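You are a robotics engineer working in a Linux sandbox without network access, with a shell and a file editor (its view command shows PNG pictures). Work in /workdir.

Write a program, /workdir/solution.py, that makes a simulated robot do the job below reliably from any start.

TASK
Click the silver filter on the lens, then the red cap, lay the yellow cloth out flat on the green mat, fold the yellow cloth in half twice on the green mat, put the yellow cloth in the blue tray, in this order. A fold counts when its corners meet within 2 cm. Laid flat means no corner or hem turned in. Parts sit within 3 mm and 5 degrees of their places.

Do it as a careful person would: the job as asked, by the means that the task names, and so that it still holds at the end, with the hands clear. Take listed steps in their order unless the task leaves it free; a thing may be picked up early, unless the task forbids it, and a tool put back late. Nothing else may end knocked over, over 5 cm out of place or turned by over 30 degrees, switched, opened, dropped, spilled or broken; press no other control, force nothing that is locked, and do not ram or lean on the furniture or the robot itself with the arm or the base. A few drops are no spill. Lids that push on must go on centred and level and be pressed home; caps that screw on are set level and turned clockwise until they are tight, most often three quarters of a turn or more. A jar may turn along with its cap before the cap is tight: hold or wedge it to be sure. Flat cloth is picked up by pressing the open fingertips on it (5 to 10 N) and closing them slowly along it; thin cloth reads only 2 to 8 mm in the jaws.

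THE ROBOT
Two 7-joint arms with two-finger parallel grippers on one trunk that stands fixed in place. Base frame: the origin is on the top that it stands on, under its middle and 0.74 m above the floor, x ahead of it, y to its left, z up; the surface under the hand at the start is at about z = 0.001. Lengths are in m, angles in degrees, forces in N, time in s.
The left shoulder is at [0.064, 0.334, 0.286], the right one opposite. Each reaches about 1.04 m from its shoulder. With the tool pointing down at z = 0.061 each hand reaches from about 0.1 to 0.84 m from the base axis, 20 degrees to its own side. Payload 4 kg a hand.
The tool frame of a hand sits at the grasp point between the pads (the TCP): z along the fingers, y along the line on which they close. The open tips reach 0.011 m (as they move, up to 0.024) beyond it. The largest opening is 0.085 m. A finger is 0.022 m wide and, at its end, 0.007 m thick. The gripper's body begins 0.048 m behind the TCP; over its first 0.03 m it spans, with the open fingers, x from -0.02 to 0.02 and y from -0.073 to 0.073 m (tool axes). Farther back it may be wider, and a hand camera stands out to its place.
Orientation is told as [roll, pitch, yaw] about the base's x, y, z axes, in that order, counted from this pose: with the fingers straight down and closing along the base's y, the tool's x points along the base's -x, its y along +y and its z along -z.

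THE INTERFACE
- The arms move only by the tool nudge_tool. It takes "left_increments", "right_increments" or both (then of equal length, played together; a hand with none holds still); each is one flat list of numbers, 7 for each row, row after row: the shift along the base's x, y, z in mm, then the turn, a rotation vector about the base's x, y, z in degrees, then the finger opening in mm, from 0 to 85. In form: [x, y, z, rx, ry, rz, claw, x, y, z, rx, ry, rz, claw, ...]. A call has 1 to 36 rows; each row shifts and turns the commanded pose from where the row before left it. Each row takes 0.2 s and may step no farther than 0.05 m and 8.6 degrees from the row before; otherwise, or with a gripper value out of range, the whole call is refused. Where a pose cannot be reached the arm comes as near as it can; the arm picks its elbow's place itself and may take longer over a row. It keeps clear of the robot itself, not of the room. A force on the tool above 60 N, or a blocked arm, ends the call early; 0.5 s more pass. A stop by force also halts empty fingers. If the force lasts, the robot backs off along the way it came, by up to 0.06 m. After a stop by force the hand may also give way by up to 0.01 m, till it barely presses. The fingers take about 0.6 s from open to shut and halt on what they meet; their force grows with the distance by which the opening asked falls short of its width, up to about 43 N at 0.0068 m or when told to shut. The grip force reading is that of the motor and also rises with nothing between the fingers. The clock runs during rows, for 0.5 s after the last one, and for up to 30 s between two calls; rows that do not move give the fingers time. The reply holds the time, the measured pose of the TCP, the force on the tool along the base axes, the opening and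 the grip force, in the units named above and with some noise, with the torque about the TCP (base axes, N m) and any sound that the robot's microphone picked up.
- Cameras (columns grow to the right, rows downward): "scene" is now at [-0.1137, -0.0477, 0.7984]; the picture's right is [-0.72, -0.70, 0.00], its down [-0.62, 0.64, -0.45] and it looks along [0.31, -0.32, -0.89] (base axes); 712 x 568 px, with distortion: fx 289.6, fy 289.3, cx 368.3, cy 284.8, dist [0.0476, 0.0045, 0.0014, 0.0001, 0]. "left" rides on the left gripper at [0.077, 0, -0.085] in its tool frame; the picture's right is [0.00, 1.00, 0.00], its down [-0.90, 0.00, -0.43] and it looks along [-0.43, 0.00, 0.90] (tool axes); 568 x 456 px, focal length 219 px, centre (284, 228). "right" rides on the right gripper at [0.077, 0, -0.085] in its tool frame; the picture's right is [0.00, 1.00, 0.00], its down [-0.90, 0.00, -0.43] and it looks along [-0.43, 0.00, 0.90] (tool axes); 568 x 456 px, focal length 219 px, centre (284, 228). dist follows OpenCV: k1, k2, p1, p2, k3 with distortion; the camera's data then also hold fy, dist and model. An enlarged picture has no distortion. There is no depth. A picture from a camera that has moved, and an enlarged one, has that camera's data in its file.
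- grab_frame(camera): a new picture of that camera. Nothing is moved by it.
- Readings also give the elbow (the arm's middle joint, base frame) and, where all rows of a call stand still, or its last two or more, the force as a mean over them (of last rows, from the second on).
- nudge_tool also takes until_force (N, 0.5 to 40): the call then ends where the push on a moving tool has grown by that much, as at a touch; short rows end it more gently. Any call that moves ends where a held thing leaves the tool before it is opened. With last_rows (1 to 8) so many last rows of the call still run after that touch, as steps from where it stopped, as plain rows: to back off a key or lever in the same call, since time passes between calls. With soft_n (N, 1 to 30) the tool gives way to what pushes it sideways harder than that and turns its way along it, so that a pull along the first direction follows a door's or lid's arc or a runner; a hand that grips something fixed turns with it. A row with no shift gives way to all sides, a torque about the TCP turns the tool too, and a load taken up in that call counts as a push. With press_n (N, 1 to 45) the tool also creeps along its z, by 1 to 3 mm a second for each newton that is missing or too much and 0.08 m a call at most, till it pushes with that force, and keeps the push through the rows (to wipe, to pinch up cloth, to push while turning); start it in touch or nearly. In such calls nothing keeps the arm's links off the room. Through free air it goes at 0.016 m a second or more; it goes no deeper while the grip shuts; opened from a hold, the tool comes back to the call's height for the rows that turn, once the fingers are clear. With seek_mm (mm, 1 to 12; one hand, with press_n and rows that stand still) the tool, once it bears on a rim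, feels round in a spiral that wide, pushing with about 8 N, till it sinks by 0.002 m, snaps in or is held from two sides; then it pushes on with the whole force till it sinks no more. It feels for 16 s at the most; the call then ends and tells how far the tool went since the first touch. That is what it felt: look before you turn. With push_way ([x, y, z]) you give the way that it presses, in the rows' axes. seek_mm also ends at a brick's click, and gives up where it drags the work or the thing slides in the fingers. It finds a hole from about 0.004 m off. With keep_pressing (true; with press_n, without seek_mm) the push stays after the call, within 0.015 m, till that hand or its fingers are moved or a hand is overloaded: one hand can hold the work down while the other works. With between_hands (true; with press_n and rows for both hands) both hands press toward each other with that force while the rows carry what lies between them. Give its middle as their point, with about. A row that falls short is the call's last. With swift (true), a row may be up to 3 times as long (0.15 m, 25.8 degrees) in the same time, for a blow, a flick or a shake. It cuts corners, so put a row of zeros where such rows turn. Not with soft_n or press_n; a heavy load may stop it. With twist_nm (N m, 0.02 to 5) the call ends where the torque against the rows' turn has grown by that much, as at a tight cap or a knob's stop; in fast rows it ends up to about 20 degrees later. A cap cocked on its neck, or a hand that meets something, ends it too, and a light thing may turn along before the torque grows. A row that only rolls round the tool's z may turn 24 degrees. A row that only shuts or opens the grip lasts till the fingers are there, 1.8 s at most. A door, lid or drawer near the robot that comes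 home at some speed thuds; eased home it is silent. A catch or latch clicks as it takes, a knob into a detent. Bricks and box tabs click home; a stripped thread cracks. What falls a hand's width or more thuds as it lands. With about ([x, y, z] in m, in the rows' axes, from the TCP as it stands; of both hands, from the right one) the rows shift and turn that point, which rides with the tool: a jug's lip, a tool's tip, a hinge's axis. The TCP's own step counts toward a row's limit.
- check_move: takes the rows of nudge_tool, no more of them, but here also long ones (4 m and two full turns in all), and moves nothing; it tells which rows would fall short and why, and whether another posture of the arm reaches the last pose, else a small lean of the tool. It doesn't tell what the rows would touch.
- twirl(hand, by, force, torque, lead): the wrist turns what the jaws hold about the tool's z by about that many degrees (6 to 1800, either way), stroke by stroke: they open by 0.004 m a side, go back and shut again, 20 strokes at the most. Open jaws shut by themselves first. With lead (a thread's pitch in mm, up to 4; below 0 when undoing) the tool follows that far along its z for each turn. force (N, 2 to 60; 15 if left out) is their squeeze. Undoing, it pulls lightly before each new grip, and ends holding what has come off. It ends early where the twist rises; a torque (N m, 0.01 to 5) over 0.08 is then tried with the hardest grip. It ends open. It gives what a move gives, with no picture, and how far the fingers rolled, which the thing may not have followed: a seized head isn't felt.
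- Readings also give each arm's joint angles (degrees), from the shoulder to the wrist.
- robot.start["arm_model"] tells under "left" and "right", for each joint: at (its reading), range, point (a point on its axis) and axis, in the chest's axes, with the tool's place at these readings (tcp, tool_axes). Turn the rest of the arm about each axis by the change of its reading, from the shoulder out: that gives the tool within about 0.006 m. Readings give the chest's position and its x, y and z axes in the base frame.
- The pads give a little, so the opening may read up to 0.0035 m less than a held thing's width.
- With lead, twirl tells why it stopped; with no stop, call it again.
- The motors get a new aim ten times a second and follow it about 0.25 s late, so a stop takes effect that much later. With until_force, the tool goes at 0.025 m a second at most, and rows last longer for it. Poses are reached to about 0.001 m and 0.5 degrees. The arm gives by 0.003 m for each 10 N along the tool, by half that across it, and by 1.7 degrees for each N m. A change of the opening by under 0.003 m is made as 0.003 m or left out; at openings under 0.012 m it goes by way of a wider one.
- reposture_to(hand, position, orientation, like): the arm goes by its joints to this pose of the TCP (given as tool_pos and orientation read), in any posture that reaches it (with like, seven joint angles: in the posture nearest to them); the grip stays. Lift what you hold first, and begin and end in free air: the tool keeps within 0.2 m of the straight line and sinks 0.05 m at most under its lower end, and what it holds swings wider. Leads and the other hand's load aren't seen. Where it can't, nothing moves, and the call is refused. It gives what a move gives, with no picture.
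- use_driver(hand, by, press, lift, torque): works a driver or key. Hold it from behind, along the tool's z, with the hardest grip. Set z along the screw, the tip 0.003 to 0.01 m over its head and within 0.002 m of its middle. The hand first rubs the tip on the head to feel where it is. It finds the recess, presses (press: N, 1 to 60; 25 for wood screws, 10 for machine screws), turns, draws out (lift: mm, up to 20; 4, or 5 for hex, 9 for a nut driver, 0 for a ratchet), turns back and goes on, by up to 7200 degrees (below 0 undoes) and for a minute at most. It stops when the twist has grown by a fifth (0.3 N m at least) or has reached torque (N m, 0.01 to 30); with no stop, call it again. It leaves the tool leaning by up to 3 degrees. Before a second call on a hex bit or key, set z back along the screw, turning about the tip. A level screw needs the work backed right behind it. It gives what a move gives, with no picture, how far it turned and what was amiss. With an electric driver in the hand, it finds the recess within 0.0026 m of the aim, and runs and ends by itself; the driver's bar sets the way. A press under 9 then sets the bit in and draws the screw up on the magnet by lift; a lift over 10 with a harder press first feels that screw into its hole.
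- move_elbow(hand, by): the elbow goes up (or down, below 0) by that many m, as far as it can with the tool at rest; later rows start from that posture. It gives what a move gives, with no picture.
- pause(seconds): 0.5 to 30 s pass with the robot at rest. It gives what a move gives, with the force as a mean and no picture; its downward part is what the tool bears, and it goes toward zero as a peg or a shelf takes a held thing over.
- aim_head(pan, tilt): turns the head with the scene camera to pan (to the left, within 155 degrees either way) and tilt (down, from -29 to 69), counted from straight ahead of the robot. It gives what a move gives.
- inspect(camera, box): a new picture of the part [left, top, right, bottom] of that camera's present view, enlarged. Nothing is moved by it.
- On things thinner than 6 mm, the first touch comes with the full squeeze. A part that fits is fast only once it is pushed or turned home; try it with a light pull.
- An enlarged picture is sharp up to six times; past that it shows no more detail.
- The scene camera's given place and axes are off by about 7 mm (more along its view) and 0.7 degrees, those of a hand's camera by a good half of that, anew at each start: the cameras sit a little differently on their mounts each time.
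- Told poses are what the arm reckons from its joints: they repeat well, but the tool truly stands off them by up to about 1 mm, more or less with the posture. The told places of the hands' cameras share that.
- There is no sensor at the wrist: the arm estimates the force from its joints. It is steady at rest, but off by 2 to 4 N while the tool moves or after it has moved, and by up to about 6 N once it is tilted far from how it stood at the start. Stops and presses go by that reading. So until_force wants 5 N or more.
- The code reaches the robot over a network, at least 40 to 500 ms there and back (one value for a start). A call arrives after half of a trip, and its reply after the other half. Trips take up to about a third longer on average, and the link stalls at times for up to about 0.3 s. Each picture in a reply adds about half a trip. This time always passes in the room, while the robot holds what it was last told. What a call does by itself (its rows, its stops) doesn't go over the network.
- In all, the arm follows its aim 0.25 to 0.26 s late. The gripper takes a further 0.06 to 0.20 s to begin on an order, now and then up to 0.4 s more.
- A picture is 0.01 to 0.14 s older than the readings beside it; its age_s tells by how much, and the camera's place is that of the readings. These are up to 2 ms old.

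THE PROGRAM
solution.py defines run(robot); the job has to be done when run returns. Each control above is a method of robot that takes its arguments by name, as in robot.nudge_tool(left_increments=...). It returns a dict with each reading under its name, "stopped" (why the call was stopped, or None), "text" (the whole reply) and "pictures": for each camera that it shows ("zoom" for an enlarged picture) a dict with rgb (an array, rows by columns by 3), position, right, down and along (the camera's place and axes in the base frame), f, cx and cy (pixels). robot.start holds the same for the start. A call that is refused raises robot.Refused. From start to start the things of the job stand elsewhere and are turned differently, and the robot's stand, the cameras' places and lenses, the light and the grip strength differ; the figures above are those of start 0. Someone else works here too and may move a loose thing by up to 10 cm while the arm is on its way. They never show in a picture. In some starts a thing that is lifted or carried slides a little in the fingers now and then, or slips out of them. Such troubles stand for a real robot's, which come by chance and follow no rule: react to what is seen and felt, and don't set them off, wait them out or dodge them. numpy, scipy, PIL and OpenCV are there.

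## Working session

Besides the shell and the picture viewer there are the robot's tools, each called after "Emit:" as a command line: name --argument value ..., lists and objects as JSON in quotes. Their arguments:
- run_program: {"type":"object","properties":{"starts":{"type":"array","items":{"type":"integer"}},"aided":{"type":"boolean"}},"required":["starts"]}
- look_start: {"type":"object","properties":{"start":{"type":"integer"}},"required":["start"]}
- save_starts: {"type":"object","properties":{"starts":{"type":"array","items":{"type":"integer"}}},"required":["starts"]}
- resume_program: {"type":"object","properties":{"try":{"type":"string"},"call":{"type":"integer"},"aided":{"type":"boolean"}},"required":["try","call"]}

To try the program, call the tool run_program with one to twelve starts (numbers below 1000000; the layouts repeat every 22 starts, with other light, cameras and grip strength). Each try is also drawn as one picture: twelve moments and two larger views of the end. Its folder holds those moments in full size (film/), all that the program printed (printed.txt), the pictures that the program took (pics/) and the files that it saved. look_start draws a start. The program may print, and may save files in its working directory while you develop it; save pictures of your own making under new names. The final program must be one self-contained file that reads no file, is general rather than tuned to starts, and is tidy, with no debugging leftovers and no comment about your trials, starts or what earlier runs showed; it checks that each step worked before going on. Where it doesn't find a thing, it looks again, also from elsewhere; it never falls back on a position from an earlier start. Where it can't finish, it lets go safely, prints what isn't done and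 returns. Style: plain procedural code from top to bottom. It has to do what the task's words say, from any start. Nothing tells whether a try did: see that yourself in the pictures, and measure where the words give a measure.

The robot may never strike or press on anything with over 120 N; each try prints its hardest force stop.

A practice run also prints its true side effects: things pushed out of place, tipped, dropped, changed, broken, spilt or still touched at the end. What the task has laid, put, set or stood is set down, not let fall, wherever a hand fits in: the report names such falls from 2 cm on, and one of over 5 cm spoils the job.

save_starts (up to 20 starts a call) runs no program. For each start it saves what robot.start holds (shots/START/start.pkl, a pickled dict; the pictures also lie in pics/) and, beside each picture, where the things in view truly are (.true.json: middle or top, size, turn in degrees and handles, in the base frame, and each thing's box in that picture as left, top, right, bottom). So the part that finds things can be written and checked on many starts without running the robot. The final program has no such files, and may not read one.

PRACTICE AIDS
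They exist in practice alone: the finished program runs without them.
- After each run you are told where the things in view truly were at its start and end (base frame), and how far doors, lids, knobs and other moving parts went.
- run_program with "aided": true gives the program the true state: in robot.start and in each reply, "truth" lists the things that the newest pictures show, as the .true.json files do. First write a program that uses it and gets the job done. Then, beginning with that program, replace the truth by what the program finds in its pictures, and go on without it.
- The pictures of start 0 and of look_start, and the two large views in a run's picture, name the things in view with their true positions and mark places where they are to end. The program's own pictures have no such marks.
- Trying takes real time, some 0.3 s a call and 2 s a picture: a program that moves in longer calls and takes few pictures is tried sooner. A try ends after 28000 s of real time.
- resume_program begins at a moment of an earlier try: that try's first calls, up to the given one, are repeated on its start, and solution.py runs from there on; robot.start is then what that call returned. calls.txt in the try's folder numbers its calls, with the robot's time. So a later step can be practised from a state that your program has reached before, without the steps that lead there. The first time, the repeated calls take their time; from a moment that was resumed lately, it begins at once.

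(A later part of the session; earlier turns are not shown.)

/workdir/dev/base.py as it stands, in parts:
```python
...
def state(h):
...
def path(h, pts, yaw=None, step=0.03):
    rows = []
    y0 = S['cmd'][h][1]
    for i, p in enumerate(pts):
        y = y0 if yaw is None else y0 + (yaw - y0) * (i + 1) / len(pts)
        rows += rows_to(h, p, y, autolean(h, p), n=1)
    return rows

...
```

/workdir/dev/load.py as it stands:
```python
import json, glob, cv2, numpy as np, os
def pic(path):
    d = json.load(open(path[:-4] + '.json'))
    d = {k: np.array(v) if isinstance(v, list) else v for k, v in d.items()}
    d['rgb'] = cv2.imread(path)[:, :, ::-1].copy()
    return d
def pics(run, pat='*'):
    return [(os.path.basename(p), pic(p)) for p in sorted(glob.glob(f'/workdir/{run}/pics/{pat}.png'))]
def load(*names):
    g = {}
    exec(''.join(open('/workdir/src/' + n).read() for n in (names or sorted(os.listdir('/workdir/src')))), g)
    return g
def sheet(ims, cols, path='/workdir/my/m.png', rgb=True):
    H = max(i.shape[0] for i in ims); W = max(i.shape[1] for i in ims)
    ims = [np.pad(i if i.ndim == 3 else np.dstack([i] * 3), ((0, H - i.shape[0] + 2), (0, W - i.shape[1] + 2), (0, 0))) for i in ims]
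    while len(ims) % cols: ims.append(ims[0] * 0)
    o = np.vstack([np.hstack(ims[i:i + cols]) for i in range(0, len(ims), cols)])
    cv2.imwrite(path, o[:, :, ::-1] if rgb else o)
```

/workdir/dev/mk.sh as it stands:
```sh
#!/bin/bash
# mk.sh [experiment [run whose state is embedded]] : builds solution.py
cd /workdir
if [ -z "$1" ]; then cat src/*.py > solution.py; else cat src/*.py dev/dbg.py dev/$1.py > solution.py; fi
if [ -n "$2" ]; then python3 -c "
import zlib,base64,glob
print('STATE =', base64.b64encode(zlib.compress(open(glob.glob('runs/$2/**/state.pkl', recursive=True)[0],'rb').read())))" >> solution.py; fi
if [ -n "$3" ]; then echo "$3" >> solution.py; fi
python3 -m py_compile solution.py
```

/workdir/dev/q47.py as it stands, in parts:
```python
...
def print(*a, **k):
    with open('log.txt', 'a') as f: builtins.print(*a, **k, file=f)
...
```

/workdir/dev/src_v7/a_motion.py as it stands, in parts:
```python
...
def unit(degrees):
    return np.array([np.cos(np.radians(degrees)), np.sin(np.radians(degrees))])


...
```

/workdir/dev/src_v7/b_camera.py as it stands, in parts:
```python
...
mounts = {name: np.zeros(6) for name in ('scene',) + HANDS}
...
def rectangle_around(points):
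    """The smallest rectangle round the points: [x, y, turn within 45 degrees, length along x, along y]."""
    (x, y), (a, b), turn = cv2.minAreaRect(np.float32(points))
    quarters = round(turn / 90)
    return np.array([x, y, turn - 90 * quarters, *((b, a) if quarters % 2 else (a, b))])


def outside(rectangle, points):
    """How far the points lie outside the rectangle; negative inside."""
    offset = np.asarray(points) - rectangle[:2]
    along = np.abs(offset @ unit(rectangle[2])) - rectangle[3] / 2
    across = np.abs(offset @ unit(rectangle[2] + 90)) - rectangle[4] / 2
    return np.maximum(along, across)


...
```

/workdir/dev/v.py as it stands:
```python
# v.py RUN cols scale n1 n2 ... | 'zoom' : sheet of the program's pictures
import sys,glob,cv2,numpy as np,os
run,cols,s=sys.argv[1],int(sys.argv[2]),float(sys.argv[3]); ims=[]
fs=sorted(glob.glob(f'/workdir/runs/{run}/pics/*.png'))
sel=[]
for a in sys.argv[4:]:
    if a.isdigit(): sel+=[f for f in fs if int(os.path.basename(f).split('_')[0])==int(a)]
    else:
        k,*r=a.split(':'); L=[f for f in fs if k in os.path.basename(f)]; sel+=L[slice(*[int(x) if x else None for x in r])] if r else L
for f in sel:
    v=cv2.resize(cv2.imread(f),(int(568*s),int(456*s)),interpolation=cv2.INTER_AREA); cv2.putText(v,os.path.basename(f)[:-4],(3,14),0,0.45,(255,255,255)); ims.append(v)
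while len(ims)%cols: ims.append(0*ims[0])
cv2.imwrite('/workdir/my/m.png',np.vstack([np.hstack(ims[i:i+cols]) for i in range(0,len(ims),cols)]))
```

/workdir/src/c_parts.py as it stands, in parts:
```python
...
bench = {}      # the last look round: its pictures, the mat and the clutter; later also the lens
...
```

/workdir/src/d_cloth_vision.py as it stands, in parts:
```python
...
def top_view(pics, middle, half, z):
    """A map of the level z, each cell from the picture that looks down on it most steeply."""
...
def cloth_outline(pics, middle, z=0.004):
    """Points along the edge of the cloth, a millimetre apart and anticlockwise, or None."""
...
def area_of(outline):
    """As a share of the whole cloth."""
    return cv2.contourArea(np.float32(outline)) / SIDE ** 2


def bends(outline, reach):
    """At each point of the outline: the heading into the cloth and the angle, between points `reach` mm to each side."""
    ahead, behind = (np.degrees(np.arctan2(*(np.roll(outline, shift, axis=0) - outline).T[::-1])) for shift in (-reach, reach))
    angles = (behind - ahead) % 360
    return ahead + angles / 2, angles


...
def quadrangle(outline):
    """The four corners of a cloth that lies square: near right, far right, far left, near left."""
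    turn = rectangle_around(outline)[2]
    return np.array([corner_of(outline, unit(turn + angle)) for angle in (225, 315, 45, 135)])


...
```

```bash
cd /workdir; cat src/c_parts.py
```

```text
# ---------------------------------------------------------------- finding the lens, the filter and the cap

SIZE = {'lens': (0.023, 0.066), 'filter': (0.025, 0.022), 'cap': (0.025, 0.014)}      # radius, height
RIMS = {      # radius, depth under the top, and the arc that shows well, counted from the side away from the camera
    'lens': [(0.0212, 0, -90, 90)],
    'filter': [(0.0185, 0, -180, 180), (0.0213, 0, -70, 70)],
    'cap': [(0.025, 0, -104, 104), (0.025, 0.014, 112, 248)]}


def likeness(name, pic, places, top):
    """From 0 to 1: how well this picture shows the part at each of the places, with its top at this height."""
    radius, height = SIZE[name]
    around = np.array([unit(angle) for angle in range(0, 360, 30)])
    far = (places - pic['position'][:2]) @ around.T > 0

    def ring(size, z):
        points = np.dstack([places[:, None] + size * around, np.broadcast_to(z, far.shape)])
        return sample(pic, points)
    outline = np.where(far, top, 0.0)
    outer, inner = ring(radius + 0.009, outline), ring(radius - 0.008, np.where(far, top, top - height))
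    light = np.median(outer.sum(axis=2), axis=1)[:, None]
    if name == 'cap':
        score = is_red(inner).mean(axis=1) * (1 - is_red(outer).mean(axis=1))
    elif name == 'lens':
        glass = ring(0.011, top).astype(float)
        tint = np.minimum(0.5 + (glass[..., 2] > 1.1 * glass[..., 0]).mean(axis=1), 1)
        score = (inner.sum(axis=2) < 0.5 * light).mean(axis=1) * tint * is_bare(outer).mean(axis=1)
    else:
        glass, rim = ring(0.011, top).astype(float), ring(radius - 0.003, top).astype(float)
        silver = (rim[..., 2] > 0.62 * rim[..., 0]) & (rim.sum(axis=2) > 0.85 * light) & ~is_green(rim)
        score = (glass.sum(axis=2) < 0.7 * light).mean(axis=1) * silver.mean(axis=1) * is_bare(outer).mean(axis=1)
    return score * in_view(pic, np.column_stack([places, np.full(len(places), top)]))


def find_part(name, pics, near=(0.2, -0.1), within=0.6, top=None):
    """The place where the pictures show the part, or None."""
    top = SIZE[name][1] if top is None else top
    points = grid(near, within, 0.0025, top)
    blobs = 0
    for pic in pics:
        view = sample(pic, points)
        odd = np.float32(is_red(view) if name == 'cap' else ~is_bare(view) | (view.sum(axis=2) < 260))
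        blobs += (cv2.blur(odd, (11, 11)) > 0.6) & (cv2.blur(odd, (41, 41)) < 0.65) & in_view(pic, points)
    places = points[blobs >= min(2, len(pics))][:32000, :2]
    if len(places) == 0:
        return None
    score = np.sort([likeness(name, pic, places, top) for pic in pics], axis=0)[-3:].mean(axis=0)
    best = (score > 0.9 * score.max()) & (np.linalg.norm(places - places[np.argmax(score)], axis=1) < 0.015)
    return places[best].mean(axis=0) if score.max() > 0.55 else None


def rim_centre(name, pic, near):
    """The exact middle of a part's top, near this point, or None; the rim's size tells how far away it is."""
    cell, half = 0.00025, 0.04
    view = cv2.GaussianBlur(np.sqrt(sample(pic, grid(near, half, cell, near[2])).astype(np.float32)), (0, 0), 1.6)
    slopes = np.gradient(view, axis=(1, 0))
    camera = camera_pose(pic)[0]
    away = near - camera
    rim = np.array([[*unit(heading(away) + angle), radius, depth]
                    for radius, depth, first, last in RIMS[name] for angle in np.arange(first + 2, last, 4)])
    outward = rim[:, :2]
    marks = (away[:2] + rim[:, 2:3] * outward) * away[2] / (away[2] - rim[:, 3:]) - away[:2]

    best = np.array([0.0, 0.0, 1.0])      # shift along x and y, and scale
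    for steps, step in (((16, 16, 4), (6e-4, 6e-4, 0.02)), ((4, 4, 5), (2e-4, 2e-4, 0.005)), ((3, 3, 4), (6e-5, 6e-5, 0.0012))):
        tries = best + np.mgrid[[slice(-n, n + 1) for n in steps]].reshape(3, -1).T * step
        cells = np.float32((tries[:, None, :2] + tries[:, None, 2:] * marks + half) / cell)
        across = sum(cv2.remap(slope, cells, None, cv2.INTER_CUBIC) * part[:, None] for slope, part in zip(slopes, outward.T))
        edges = np.linalg.norm(across, axis=2)
        pick = np.argmax(np.sqrt(edges).mean(axis=1))
        best = tries[pick]
    if np.mean(edges[pick] > 0.15) < 0.75:
        return None
    return camera + (near + [best[0], best[1], 0] - camera) / best[2]


# ---------------------------------------------------------------- keeping clear

HAND_BALLS = np.array([      # x, y, z from the fingertips in the tool's axes, and radius
    [0, 0.04, -0.018, 0.012], [0, -0.04, -0.018, 0.012], [0, 0.046, -0.048, 0.014], [0, -0.046, -0.048, 0.014],
    [0, 0.052, -0.09, 0.02], [0, -0.052, -0.09, 0.02], [0, 0, -0.105, 0.036], [0, 0, -0.15, 0.042],
    [0, 0, -0.2, 0.046], [0, 0, -0.26, 0.046], [0, 0, -0.33, 0.048],
    [0.078, 0, -0.125, 0.028], [0.045, 0, -0.2, 0.045], [-0.034, 0, -0.128, 0.028]])


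def column(bottom, top, radius):
    around = radius * np.array([[*unit(angle), 0] for angle in range(0, 360, 15)])
    return np.vstack([middle + around for middle in np.linspace(bottom, top, int(length(np.subtract(top, bottom)) / 0.01) + 1)])


def robot_surfaces():
    """Points on the camera mast and on the arms' feet."""
    plate = np.mgrid[-0.11:0.075:20j, -0.026:0.026:6j, 0.087:0.107:3j].reshape(3, -1).T
    feet = [column([*foot, 0], [*foot, 0.33], 0.048) for foot in FOOT.values()]
    return np.vstack([column([0, 0, 0], [0, 0, 0.045], 0.052), column([0, 0, 0.05], [0, 0, 0.08], 0.04), plate,
                      column([0, 0, 0.11], [-0.1, 0, 0.75], 0.022), *feet])


def clutter(pics):
    """Points that may be filled by things on the bench: no picture sees the bare bench through them."""
    ground = grid((0.25, 0), 1.0, 0.01, 0)
    filled, found = ground[..., 0] > 0.02, []
    for z in np.arange(0.015, 0.14, 0.02):
        points = ground + z * UP
        filled &= ~np.any([is_bare(sample(pic, points)) & in_view(pic, points) for pic in pics], axis=0)
        found.append(points[filled])
    return np.vstack(found)


def strains(poses, obstacles):
    """For the hands' poses: numbers that grow as joints near their limits, and arms near obstacles or each other."""
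    balls, found = [], []
    for hand, pose in poses.items():
        shoulder, elbow, wrist, excess = arm_points(hand, pose)
        outer = np.vstack([np.column_stack([pose[:3] + HAND_BALLS[:, :3] @ tool_axes(pose).T, HAND_BALLS[:, 3]]),
                           np.linspace([*wrist, 0.046], [*elbow, 0.05], 6)])
        gaps = obstacles.query(outer[:, :3], distance_upper_bound=0.1)[0] - outer[:, 3]
        found += [excess, np.maximum(1 - gaps / 0.03, 0) ** 1.5]
        balls.append(np.vstack([outer, np.linspace([*elbow, 0.05], [*shoulder, 0.05], 7)[1:]]))
    if len(balls) == 2:
        a, b = balls
        gaps = np.linalg.norm(a[:, None, :3] - b[:, :3], axis=2) - a[:, 3:] - b[:, 3]
        found.append(np.maximum(1 - gaps.min(axis=1) / 0.045, 0) ** 1.5)
    return np.concatenate(found)


def crowding(hand, poses, obstacles):
    return sum(np.sum(strains({hand: pose}, obstacles) ** 2) for pose in poses)


def eased(wanted, before, obstacles):
    """The wanted poses, leant and turned no more than the joints and the room ask, and close to the poses before."""
    def with_change(change):
        return {hand: wanted[hand] + [0, 0, 0, *part] for hand, part in zip(wanted, change.reshape(-1, 3))}

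    start = np.concatenate([[0, *(before[hand] - wanted[hand])[4:]] for hand in wanted])

    def errors(step):
        return np.concatenate([(start + step) / 25, step / 40, strains(with_change(start + step), obstacles)])
    return with_change(start + least_squares(errors, 0 * start, x_scale=10, xtol=1e-3, ftol=1e-3, max_nfev=30).x)


# ---------------------------------------------------------------- looking round

bench = {}      # the last look round: its pictures, the mat and the clutter; later also the lens
PARKED = {'right': np.array([0.36, -0.45, 0.3, 180, 0, 0]), 'left': np.array([0.33, 0.28, 0.33, 90, 0, 0])}


def set_opening(hand, width):
    move({hand: [gripping(where(hand), width)]})


def rise(hand, z=0.18):
    """Straight up, if the hand is lower than z."""
    pose = where(hand)
    if pose[2] < z - 0.005:
        move({hand: [at_height(pose, z)]})


def park(hand):
    rise(hand)
    if length(where(hand)[:3] - PARKED[hand][:3]) > 0.02:
        swing(hand, PARKED[hand])


def overhead(hand, place, yaw, z=0.3):
    """A picture of the open hand's camera, looking almost straight down on this place."""
    rise(hand)
    if opening[hand] < 85:
        set_opening(hand, 85)
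    swing(hand, wound(hand, [*place, z, yaw, *(-20 * unit(yaw))]))
    return picture(hand)


def survey():
    """Looks over the whole bench with all three cameras."""
    park('left')
    pics = [overhead('right', (0.3, y), yaw) for y, yaw in ((-0.1, 90), (-0.42, 90), (-0.42, 270), (-0.12, 270))]
    park('right')
    pics.append(picture('scene'))
    pics += [overhead('left', (0.3, y), yaw, 0.27) for y, yaw in ((-0.18, 90), (-0.18, 180), (-0.03, 250))]
    park('left')
    mat = rough_mat(pics)
    if mat is None:
        raise Trouble('the green mat is not in view')
    bench.update(mat=calibrate(pics, mat), clutter=clutter(pics), pics=pics)


# ---------------------------------------------------------------- clicking the parts on

STACK_TOP = {'lens': 0.066, 'filter': 0.078, 'cap': 0.082}      # height of the lens with the parts on it
BELOW = {'filter': 'lens', 'cap': 'filter'}
JAWS = 68


def backed_off(pose, back, aside=0.0):
    """The pose drawn back along the fingers and, by `aside`, away from the camera's side."""
    axes = tool_axes(pose)
    return pose - [*(back * axes[:, 2] + aside * axes[:, 0]), 0, 0, 0]


def placed(pose, place):
    return np.array([*place[:2], *pose[2:]])


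def plan_carry(part, lens, shunned):
    """The hand, and its poses at the part and on the lens, that keep best clear; both lean alike, so the part stays level.

    `part` and `lens` are the fingertips' places; `shunned` lists yaws at which the hand did not get down to the part."""
    cap = find_part('cap', bench['pics'])
    points = np.vstack([bench['clutter'], column([*lens[:2], 0], lens + 0.01 * UP, 0.025)]
                       + ([] if cap is None else [column([*cap, 0], [*cap, SIZE['cap'][1]], 0.025)]))

    def obstacles(place):
        return cKDTree(np.vstack([robot_surfaces(), points[np.linalg.norm(points[:, :2] - place[:2], axis=1) > 0.04]]))

    def options(hand, place, lean, aside, tree):
        tip = place + 0.011 * abs(np.sin(np.radians(lean))) * UP
        poses = [wound(hand, [*tip, yaw, *(lean * unit(yaw))]) for yaw in range(0, 360, 15)]
        costs = [crowding(hand, [pose, backed_off(pose, 0.08, aside), at_height(pose, 0.18)], tree) for pose in poses]
        return [(cost, pose) for cost, pose in zip(costs, poses) if cost < 4]

    at_part, at_lens = obstacles(part), obstacles(lens)
    plans = []
    for hand in HANDS:
        for lean in range(-20, 21, 4):
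            puts = options(hand, lens, lean, 0.03, at_lens)
            for pick_cost, pick in options(hand, part, lean, 0.0, at_part):
                pick_cost += 3 * sum(abs(unit(pick[3]) @ unit(yaw)) > 0.85 for yaw in shunned)
                for put_cost, put in puts:
                    twist = abs(put[3] - azimuth(hand, put) - pick[3] + azimuth(hand, pick))
                    cost = pick_cost + put_cost + (lean / 20) ** 2 + (twist / 150) ** 2 + 0.15 * (hand == 'left')
                    plans.append((cost, hand, pick, put))
    plans = sorted(plans, key=lambda plan: plan[0])[:60]
    on_the_way = [cost + crowding(hand, np.linspace(at_height(pick, 0.14), at_height(put, 0.14), 6)[1:-1], at_lens)
                  for cost, hand, pick, put in plans]
    if min(on_the_way, default=np.inf) > 8:
        raise Trouble('the part is out of reach')
    return plans[np.argmin(on_the_way)][1:]


def press_down(hand, force, rows):
    """Presses straight down for a while; tells whether something snapped in."""
    play({hand: [[0, 0, 0, 0, 0, 0, opening[hand]]] * rows}, press_n=force, push_way=[0, 0, -1])
    return 'snap' in readings['text']


def look_at(name, hand, near):
    return rim_centre(name, picture(hand, near, 3), np.array(near))


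def holds_part(hand):
    return 0.042 < readings[hand + '_gripper_width'] < 0.056


def lower_gently(hand, pose):
    move({hand: [shifted(pose, z=0.03)]})
    move({hand: [pose]}, step=0.005, until_force=10)


def locate_parts(name):
    """The middles of the tops of this part and of the one that it goes on, from the last look round."""
    below, pics = BELOW[name], bench['pics']
    lens = bench['lens'] if 'lens' in bench else find_part(below, pics, top=STACK_TOP[below])
    part = find_part(name, pics)
    if part is not None and lens is not None:
        return np.append(part, SIZE[name][1] + MAT_Z * (outside(bench['mat'], part) < 0)), np.append(lens, STACK_TOP[below])
    part = find_part(name, pics, top=STACK_TOP[name] + 0.003)
    if part is None:
        raise Trouble(f'the {name} or the lens is not in view')
    return np.append(part, STACK_TOP[name] + 0.003), np.append(part, STACK_TOP[below])


def click_on(name, shunned, half_hidden):
    height = SIZE[name][1] - 0.001
    part, lens = locate_parts(name)
    bench.pop('lens', None)
    hand, pick, put = plan_carry(part - height * UP, np.append(lens[:2], STACK_TOP[name] - height), shunned)
    park(other(hand))
    rise(hand)
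    swing(hand, at_height(pick, 0.18))

    move({hand: [gripping(backed_off(pick, 0.08), JAWS)]})
    seen = look_at(name, hand, part)
    if seen is None and not half_hidden:
        raise Trouble(f'the {name} is no longer where it was')
    part = part if seen is None else seen
    pick = placed(pick, part)
    lower_gently(hand, pick)
    set_opening(hand, 0)
    grip_to_top = part[2] - where(hand)[2]
    if not holds_part(hand):
        if where(hand)[2] > pick[2] + 0.006:
            shunned.append(pick[3])
        set_opening(hand, JAWS)
        raise Trouble(f'the fingers missed the {name}')

    over = backed_off(put, 0.08, 0.03)
    move({hand: [at_height(pick, 0.14), at_height(over, 0.14), over]}, step=0.025)
    held = look_at(name, hand, where(hand)[:3] + grip_to_top * UP) if holds_part(hand) else None
    lens = look_at(BELOW[name], hand, lens)
    if held is None or lens is None:
        if holds_part(hand):
            move({hand: [at_height(over, 0.14), at_height(pick, 0.14)]}, step=0.025)
            lower_gently(hand, shifted(pick, z=-0.001))
        set_opening(hand, JAWS)
        raise Trouble(f'the {name} has slipped or the lens has moved')
    put = shifted(where(hand), (lens - held)[:2], lens[2] - held[2] + SIZE[name][1])
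    move({hand: [shifted(put, z=0.025), shifted(put, z=0.004)]}, step=0.015)
    snapped = press_down(hand, 24, 10)
    set_opening(hand, JAWS)

    put = placed(at_height(put, STACK_TOP[name]), lens)
    for presses in range(5):
        move({hand: [backed_off(put, 0.07)]})
        top = look_at(name, hand, put[:3])
        if top is None or length((top - lens)[:2]) > 0.0035:
            raise Trouble(f'the {name} is not centred on the lens')
        if snapped:
            bench['lens'] = top[:2]
            return
        if presses == 4:
            raise Trouble(f'the {name} has not clicked home')
        low_corner = 0.008 * np.clip(put[4:] @ unit(put[3]) / 3, -1, 1) * unit(put[3])
        move({hand: [gripping(shifted(placed(put, top), low_corner, z), 36) for z in (0.04, 0.012)]})
        snapped = press_down(hand, 32, 12) or abs(where(hand)[2] - STACK_TOP[name]) < 0.003
        move({hand: [gripping(shifted(put, z=0.02), 36), gripping(shifted(put, z=0.03), JAWS)]})
```

```bash
cd /workdir; ls runs/141_*/pics | tr '\n' ' '; python3 dev/v.py 141_start11 2 1 right left; grep -h "S J2\|S J1" runs/139_start*/log.txt | tr '\n' ' '
```

```text
136_scene.json 136_scene.png 137_scene.json 137_scene.png 138_scene.json 138_scene.png 139_scene.json 139_scene.png 149_zoom.json 149_zoom.png 150_zoom.json 150_zoom.png 151_scene.json 151_scene.png 155_scene.json 155_scene.png 156_zoom.json 156_zoom.png 157_zoom.json 157_zoom.png 160_scene.json 160_scene.png 162_scene.json 162_scene.png 163_right.json 163_right.png 164_left.json 164_left.png 165_scene.json 165_scene.png 167_scene.json 167_scene.png 168_zoom.json 168_zoom.png 171_scene.json 171_scene.png 172_zoom.json 172_zoom.png 175_scene.json 175_scene.png 176_zoom.json 176_zoom.png 182_right.json 182_right.png   S J1 -4,-6,4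 y-38   S J2 -10,1,4 y-34   S J1 1,-4,5 y-9   S J2 -12,1,7 y-35   S J1 -13,2,3 y-10   S J2 -21,5,6 y-10   S J1 3,-4,5 y-18   S J2 -11,1,3 y-35   S J1 0,-8,6 y-30   S J2 -8,-4,3 y-29   S J1 -5,-4,4 y-21   S J2 -12,0,3 y-23   S J1 -3,-2,4 y-13   S J2 -12,4,4 y-33   S J1 8,-1,5 y-18   S J2 -21,7,7 y-36   S J1 -9,-8,3 y-25   S J2 -9,-7,3 y-40 
```

View /workdir/my/m.png

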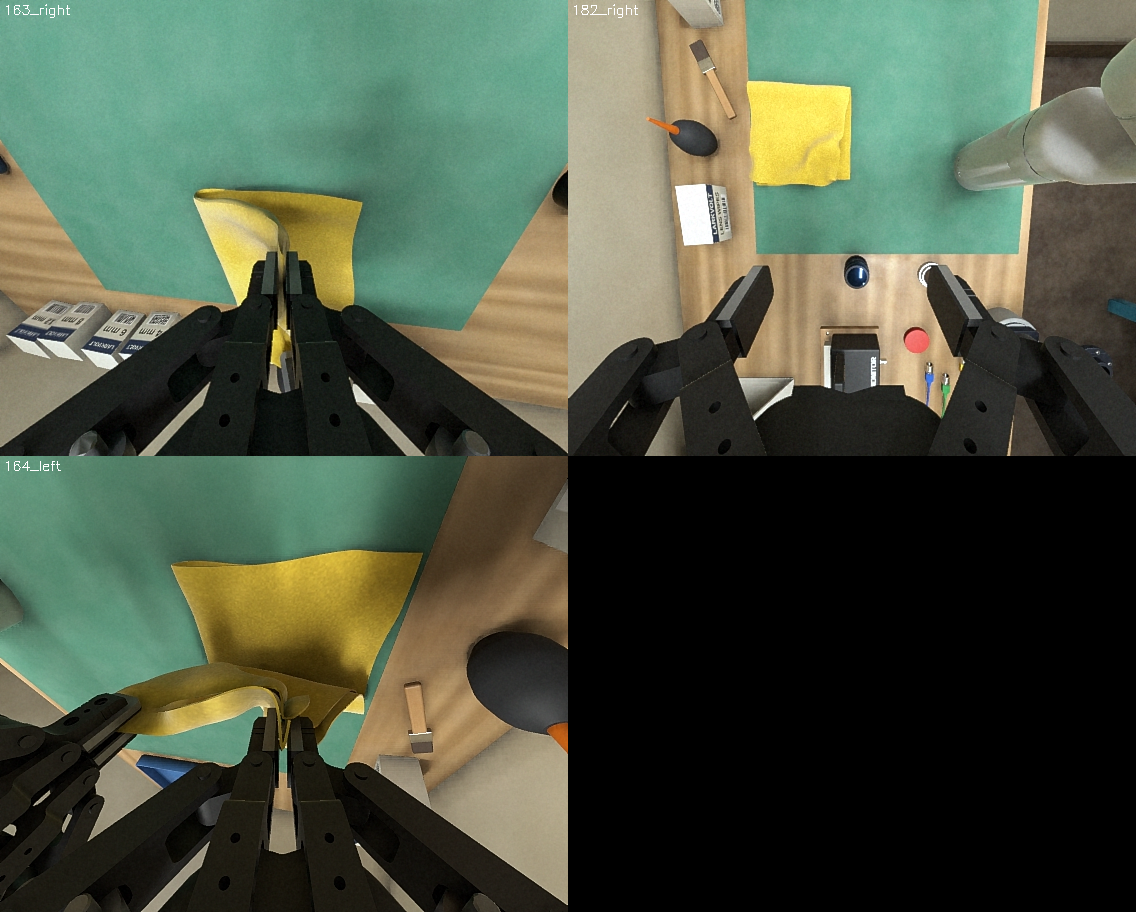

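```bash
cd /workdir; cat dev/t26.py; cat dev/m1.py | head -70; ls runs/139_start64/pics | grep -v json | tr '\n' ' '; cat dev/states.py
```

```text
import sys; sys.path.insert(0,'/workdir/dev')
from load import *
import pickle,re,os
g=load(); globals().update(g)
for st in (11,4,12,1,20,17,21):
    run='runs/118_start%d'%st
    b,m=pickle.load(open(run+'/state.pkl','rb')); mounts.update(m); bench.update(b)
    P=[dict(p,name=n[4:-4]) for n,p in pics(run) if n[4:-4] in ('right','left') and not n.startswith('000')]
    pairs=[(a,c) for a,c in zip(P,P[1:]) if abs(a['position'][1]-b['lane']-0.125)<0.03 and abs(c['position'][1]-b['lane']+0.095)<0.03 and abs(a['position'][0]-0.3)<0.02]
    outline=cloth_outline(pairs[-2],(0.3,b['lane']))
    side = np.sign(bench['lane'] - bench['tray'][1])
    near, far = quadrangle(outline)[[3, 2] if side > 0 else [0, 1]]
    along = direction(far - near); way = side * unit(heading(along) + 90)
    print(st,near.round(3),far.round(3),b['lens'].round(3),end='')
    for bite,a,c in ((0.044,0.028,0.017),):
        spots = {'right':hem_spot(outline,near+a*along,-way,bite),'left':hem_spot(outline,far-c*along,-way,bite)}
        cost,poses=plan_pinches(spots); print('  ',round(cost,1),[np.round(p*[1000,1000,1000,1,1,1]).astype(int).tolist() for p in poses.values()])
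import sys; sys.path.insert(0,'/workdir/dev')
from mock import *
S=setup(sys.argv[1]); S.scene_zoom=lambda *a:0; S.see_corner=lambda h,n,*a:(n,np.zeros(2)); l=S.bench['lane']; f=S.bench['far']; print(l,f,S.bench['mat'],S.bench['lens'])
S.see_tray=lambda:(S.bench['tray'],0)
S.fold_once(box(f-0.352,f,l-0.176,l+0.176)); print()
f=min(f-0.005,0.445)+0.006
S.fold_again(box(f-0.17,f+0.006,l-0.176,l+0.176)); print()
S.into_tray(box(f-0.17,f+0.006,l-0.04,l+0.136) if l<-0.2 else box(f-0.17,f+0.006,l-0.136,l+0.04))
000_left.png 000_right.png 000_scene.png 004_right.png 006_right.png 010_right.png 013_right.png 015_scene.png 017_left.png 020_left.png 022_left.png 025_scene.png 028_right.png 030_right.png 031_scene.png 037_scene.png 053_scene.png 061_right.png 063_right.png 064_scene.png 069_scene.png 085_scene.png 092_right.png 094_right.png 095_scene.png 099_scene.png 113_scene.png 120_right.png 122_right.png 123_scene.png 128_scene.png 140_scene.png 147_right.png 149_right.png 150_scene.png 154_scene.png 167_scene.png 173_right.png 175_right.png 176_scene.png 180_scene.png 192_scene.png 198_right.png 200_right.png 201_scene.png 202_scene.png # states.py RUN_startN ... : appends a STATES table to solution.py
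import sys,zlib,base64,pickle
T=[]
for r in sys.argv[1:]:
    b,m=pickle.load(open('/workdir/runs/%s/state.pkl'%r,'rb')); b.pop('views',0); b.pop('scene',0); T.append((b,m))
open('/workdir/solution.py','a').write('\nSTATES = %r\n'%base64.b64encode(zlib.compress(pickle.dumps(T))))
```

```bash
cd /workdir; cat dev/load.py; cat dev/mock.py; cat > dev/t30.py <<'E'
import sys; sys.path.insert(0,'/workdir/dev')
from load import *
import pickle
g=load(); globals().update(g)
run='runs/139_start64'
b,m=pickle.load(open(run+'/state.pkl','rb')); mounts.update(m); bench.update(b)
P={n:dict(p,name=n[4:-4]) for n,p in pics(run)}
ims=[]
for a,c in ((92,94),(120,122),(173,175),(198,200)):
    ps=[P['%03d_right.png'%k] for k in (a,c)]
    O=cloth_outline(ps,(0.3,b['lane'])); C=quadrangle(O); t=rectangle_around(O)[2]
    res=[]
    for corner in C:
        gaps = np.linalg.norm(O - corner, axis=1); nearby = O[gaps < 0.05] - corner
        missing = sum(min((nearby @ unit(t + angle + side)).max() for side in (0, 180)) for angle in (0, 90))
        res.append((round(1000*missing), round(bends(O, 14)[1][gaps < 0.012].min())))
    print(round(area_of(O),3), res, outside(b['mat'],O).max().round(3))
    pts,v=top_view(ps,(0.29,b['lane']),0.22,0.004); v=v.copy()
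    for q in O: 
        u=((q-pts[0,0,:2])*1000).round().astype(int); v[np.clip(u[1],0,440),np.clip(u[0],0,440)]=(255,0,0)
    ims.append(v[::-1,:,::-1])
cv2.imwrite('my/m.png',np.hstack(ims))
E
dev/mk.sh; python3 dev/t30.py
```

```text
import json, glob, cv2, numpy as np, os
def pic(path):
    d = json.load(open(path[:-4] + '.json'))
    d = {k: np.array(v) if isinstance(v, list) else v for k, v in d.items()}
    d['rgb'] = cv2.imread(path)[:, :, ::-1].copy()
    return d
def pics(run, pat='*'):
    return [(os.path.basename(p), pic(p)) for p in sorted(glob.glob(f'/workdir/{run}/pics/{pat}.png'))]
def load(*names):
    g = {}
    exec(''.join(open('/workdir/src/' + n).read() for n in (names or sorted(os.listdir('/workdir/src')))), g)
    return g
def sheet(ims, cols, path='/workdir/my/m.png', rgb=True):
    H = max(i.shape[0] for i in ims); W = max(i.shape[1] for i in ims)
    ims = [np.pad(i if i.ndim == 3 else np.dstack([i] * 3), ((0, H - i.shape[0] + 2), (0, W - i.shape[1] + 2), (0, 0))) for i in ims]
    while len(ims) % cols: ims.append(ims[0] * 0)
    o = np.vstack([np.hstack(ims[i:i + cols]) for i in range(0, len(ims), cols)])
    cv2.imwrite(path, o[:, :, ::-1] if rgb else o)
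# kinematic stand-in for quick checks of motion code
import numpy as np, pickle, sys
from scipy.spatial.transform import Rotation as R
class Mock:
    class Refused(Exception): pass
    def __init__(s, S):
        s.S = S; s.t = 0; s.p = {}; s.R = {}; s.w = dict(left=85., right=85.); s.q = {}
        for h in S.HANDS: s.put(h, S.PARKED[h])
        s.start = s.reply()
    def put(s, h, pose):
        A = s.S.tool_axes(pose); s.R[h] = A; s.p[h] = pose[:3] - 0.024 * A[:, 2]; s.q[h] = s.S.elbow_up_joints(h, pose)
    def reply(s):
        r = dict(time=round(s.t, 1), stopped=None, text='', pictures={})
        for h in s.p:
            r[h + '_tool_pos'] = list(s.p[h]); r[h + '_orientation'] = list(R.from_matrix(s.R[h] @ s.S.DOWN).as_euler('xyz', True))
            r[h + '_gripper_width'] = max(s.w[h] / 1000, 0.004); r[h + '_grip_force'] = 0; r[h + '_force'] = [0, 0, 0]
            r[h + '_joint angles'] = s.q[h]; s.S.readings.update(r); pose = s.S.where(h)
            s.q[h] = s.S.elbow_up_joints(h, pose); r[h + '_joint angles'] = s.q[h]; r[h + '_elbow'] = s.S.arm_points(h, pose)[1]
        return r
    def nudge_tool(s, **k):
        for h in s.p:
            rows = np.reshape(k.get(h + '_increments', []), (-1, 7))
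            for row in rows:
                assert np.linalg.norm(row[:3]) <= 50 and np.linalg.norm(row[3:6]) <= 8.6 and 0 <= row[6] <= 85, row
                s.p[h] = s.p[h] + row[:3] / 1000; s.R[h] = R.from_rotvec(row[3:6], degrees=True).as_matrix() @ s.R[h]; s.w[h] = row[6]
            s.t += 0.1 * len(rows)
        r = s.reply(); S = s.S
        print('   mock', [np.round(S.where(h) * [1000, 1000, 1000, 1, 1, 1]).astype(int).tolist() + [int(s.w[h])] for h in S.HANDS], 'strain %.1f' % np.sum(S.strains({h: S.where(h) for h in S.HANDS}, S.surroundings()) ** 2))
        return r
    def reposture_to(s, hand, position, orientation, like):
        s.p[hand] = np.array(position); s.R[hand] = R.from_euler('xyz', orientation, degrees=True).as_matrix() @ s.S.DOWN; s.q[hand] = like
        return s.reply()
    def move_elbow(s, **k): return s.reply()
    def pause(s, **k): return s.reply()
    def grab_frame(s, **k): return s.reply()
def setup(run):
    sys.path.insert(0, '/workdir'); import solution as S
    b, m = pickle.load(open('/workdir/runs/%s/state.pkl' % run, 'rb')); S.bench.update(b, pics=[])
    S.robot = Mock(S); S.note(S.robot.start); S.opening.update(left=85, right=85); S.cloth_has_moved = lambda: False; S.picture = lambda *a: None; S.print = print
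    return S
def box(x0, x1, y0, y1):
    P = np.array([[x0, y0], [x1, y0], [x1, y1], [x0, y1], [x0, y0]])
    return np.vstack([np.linspace(a, b, int(1000 * np.linalg.norm(b - a)), endpoint=False) for a, b in zip(P, P[1:])])
1.02 [(10, 131), (4, 104), (9, 99), (10, 131)] -0.017
1.029 [(10, 114), (7, 112), (15, 130), (6, 95)] -0.002
1.03 [(10, 121), (5, 108), (7, 95), (20, 144)] -0.011
1.047 [(12, 122), (6, 107), (20, 144), (11, 121)] -0.012
```

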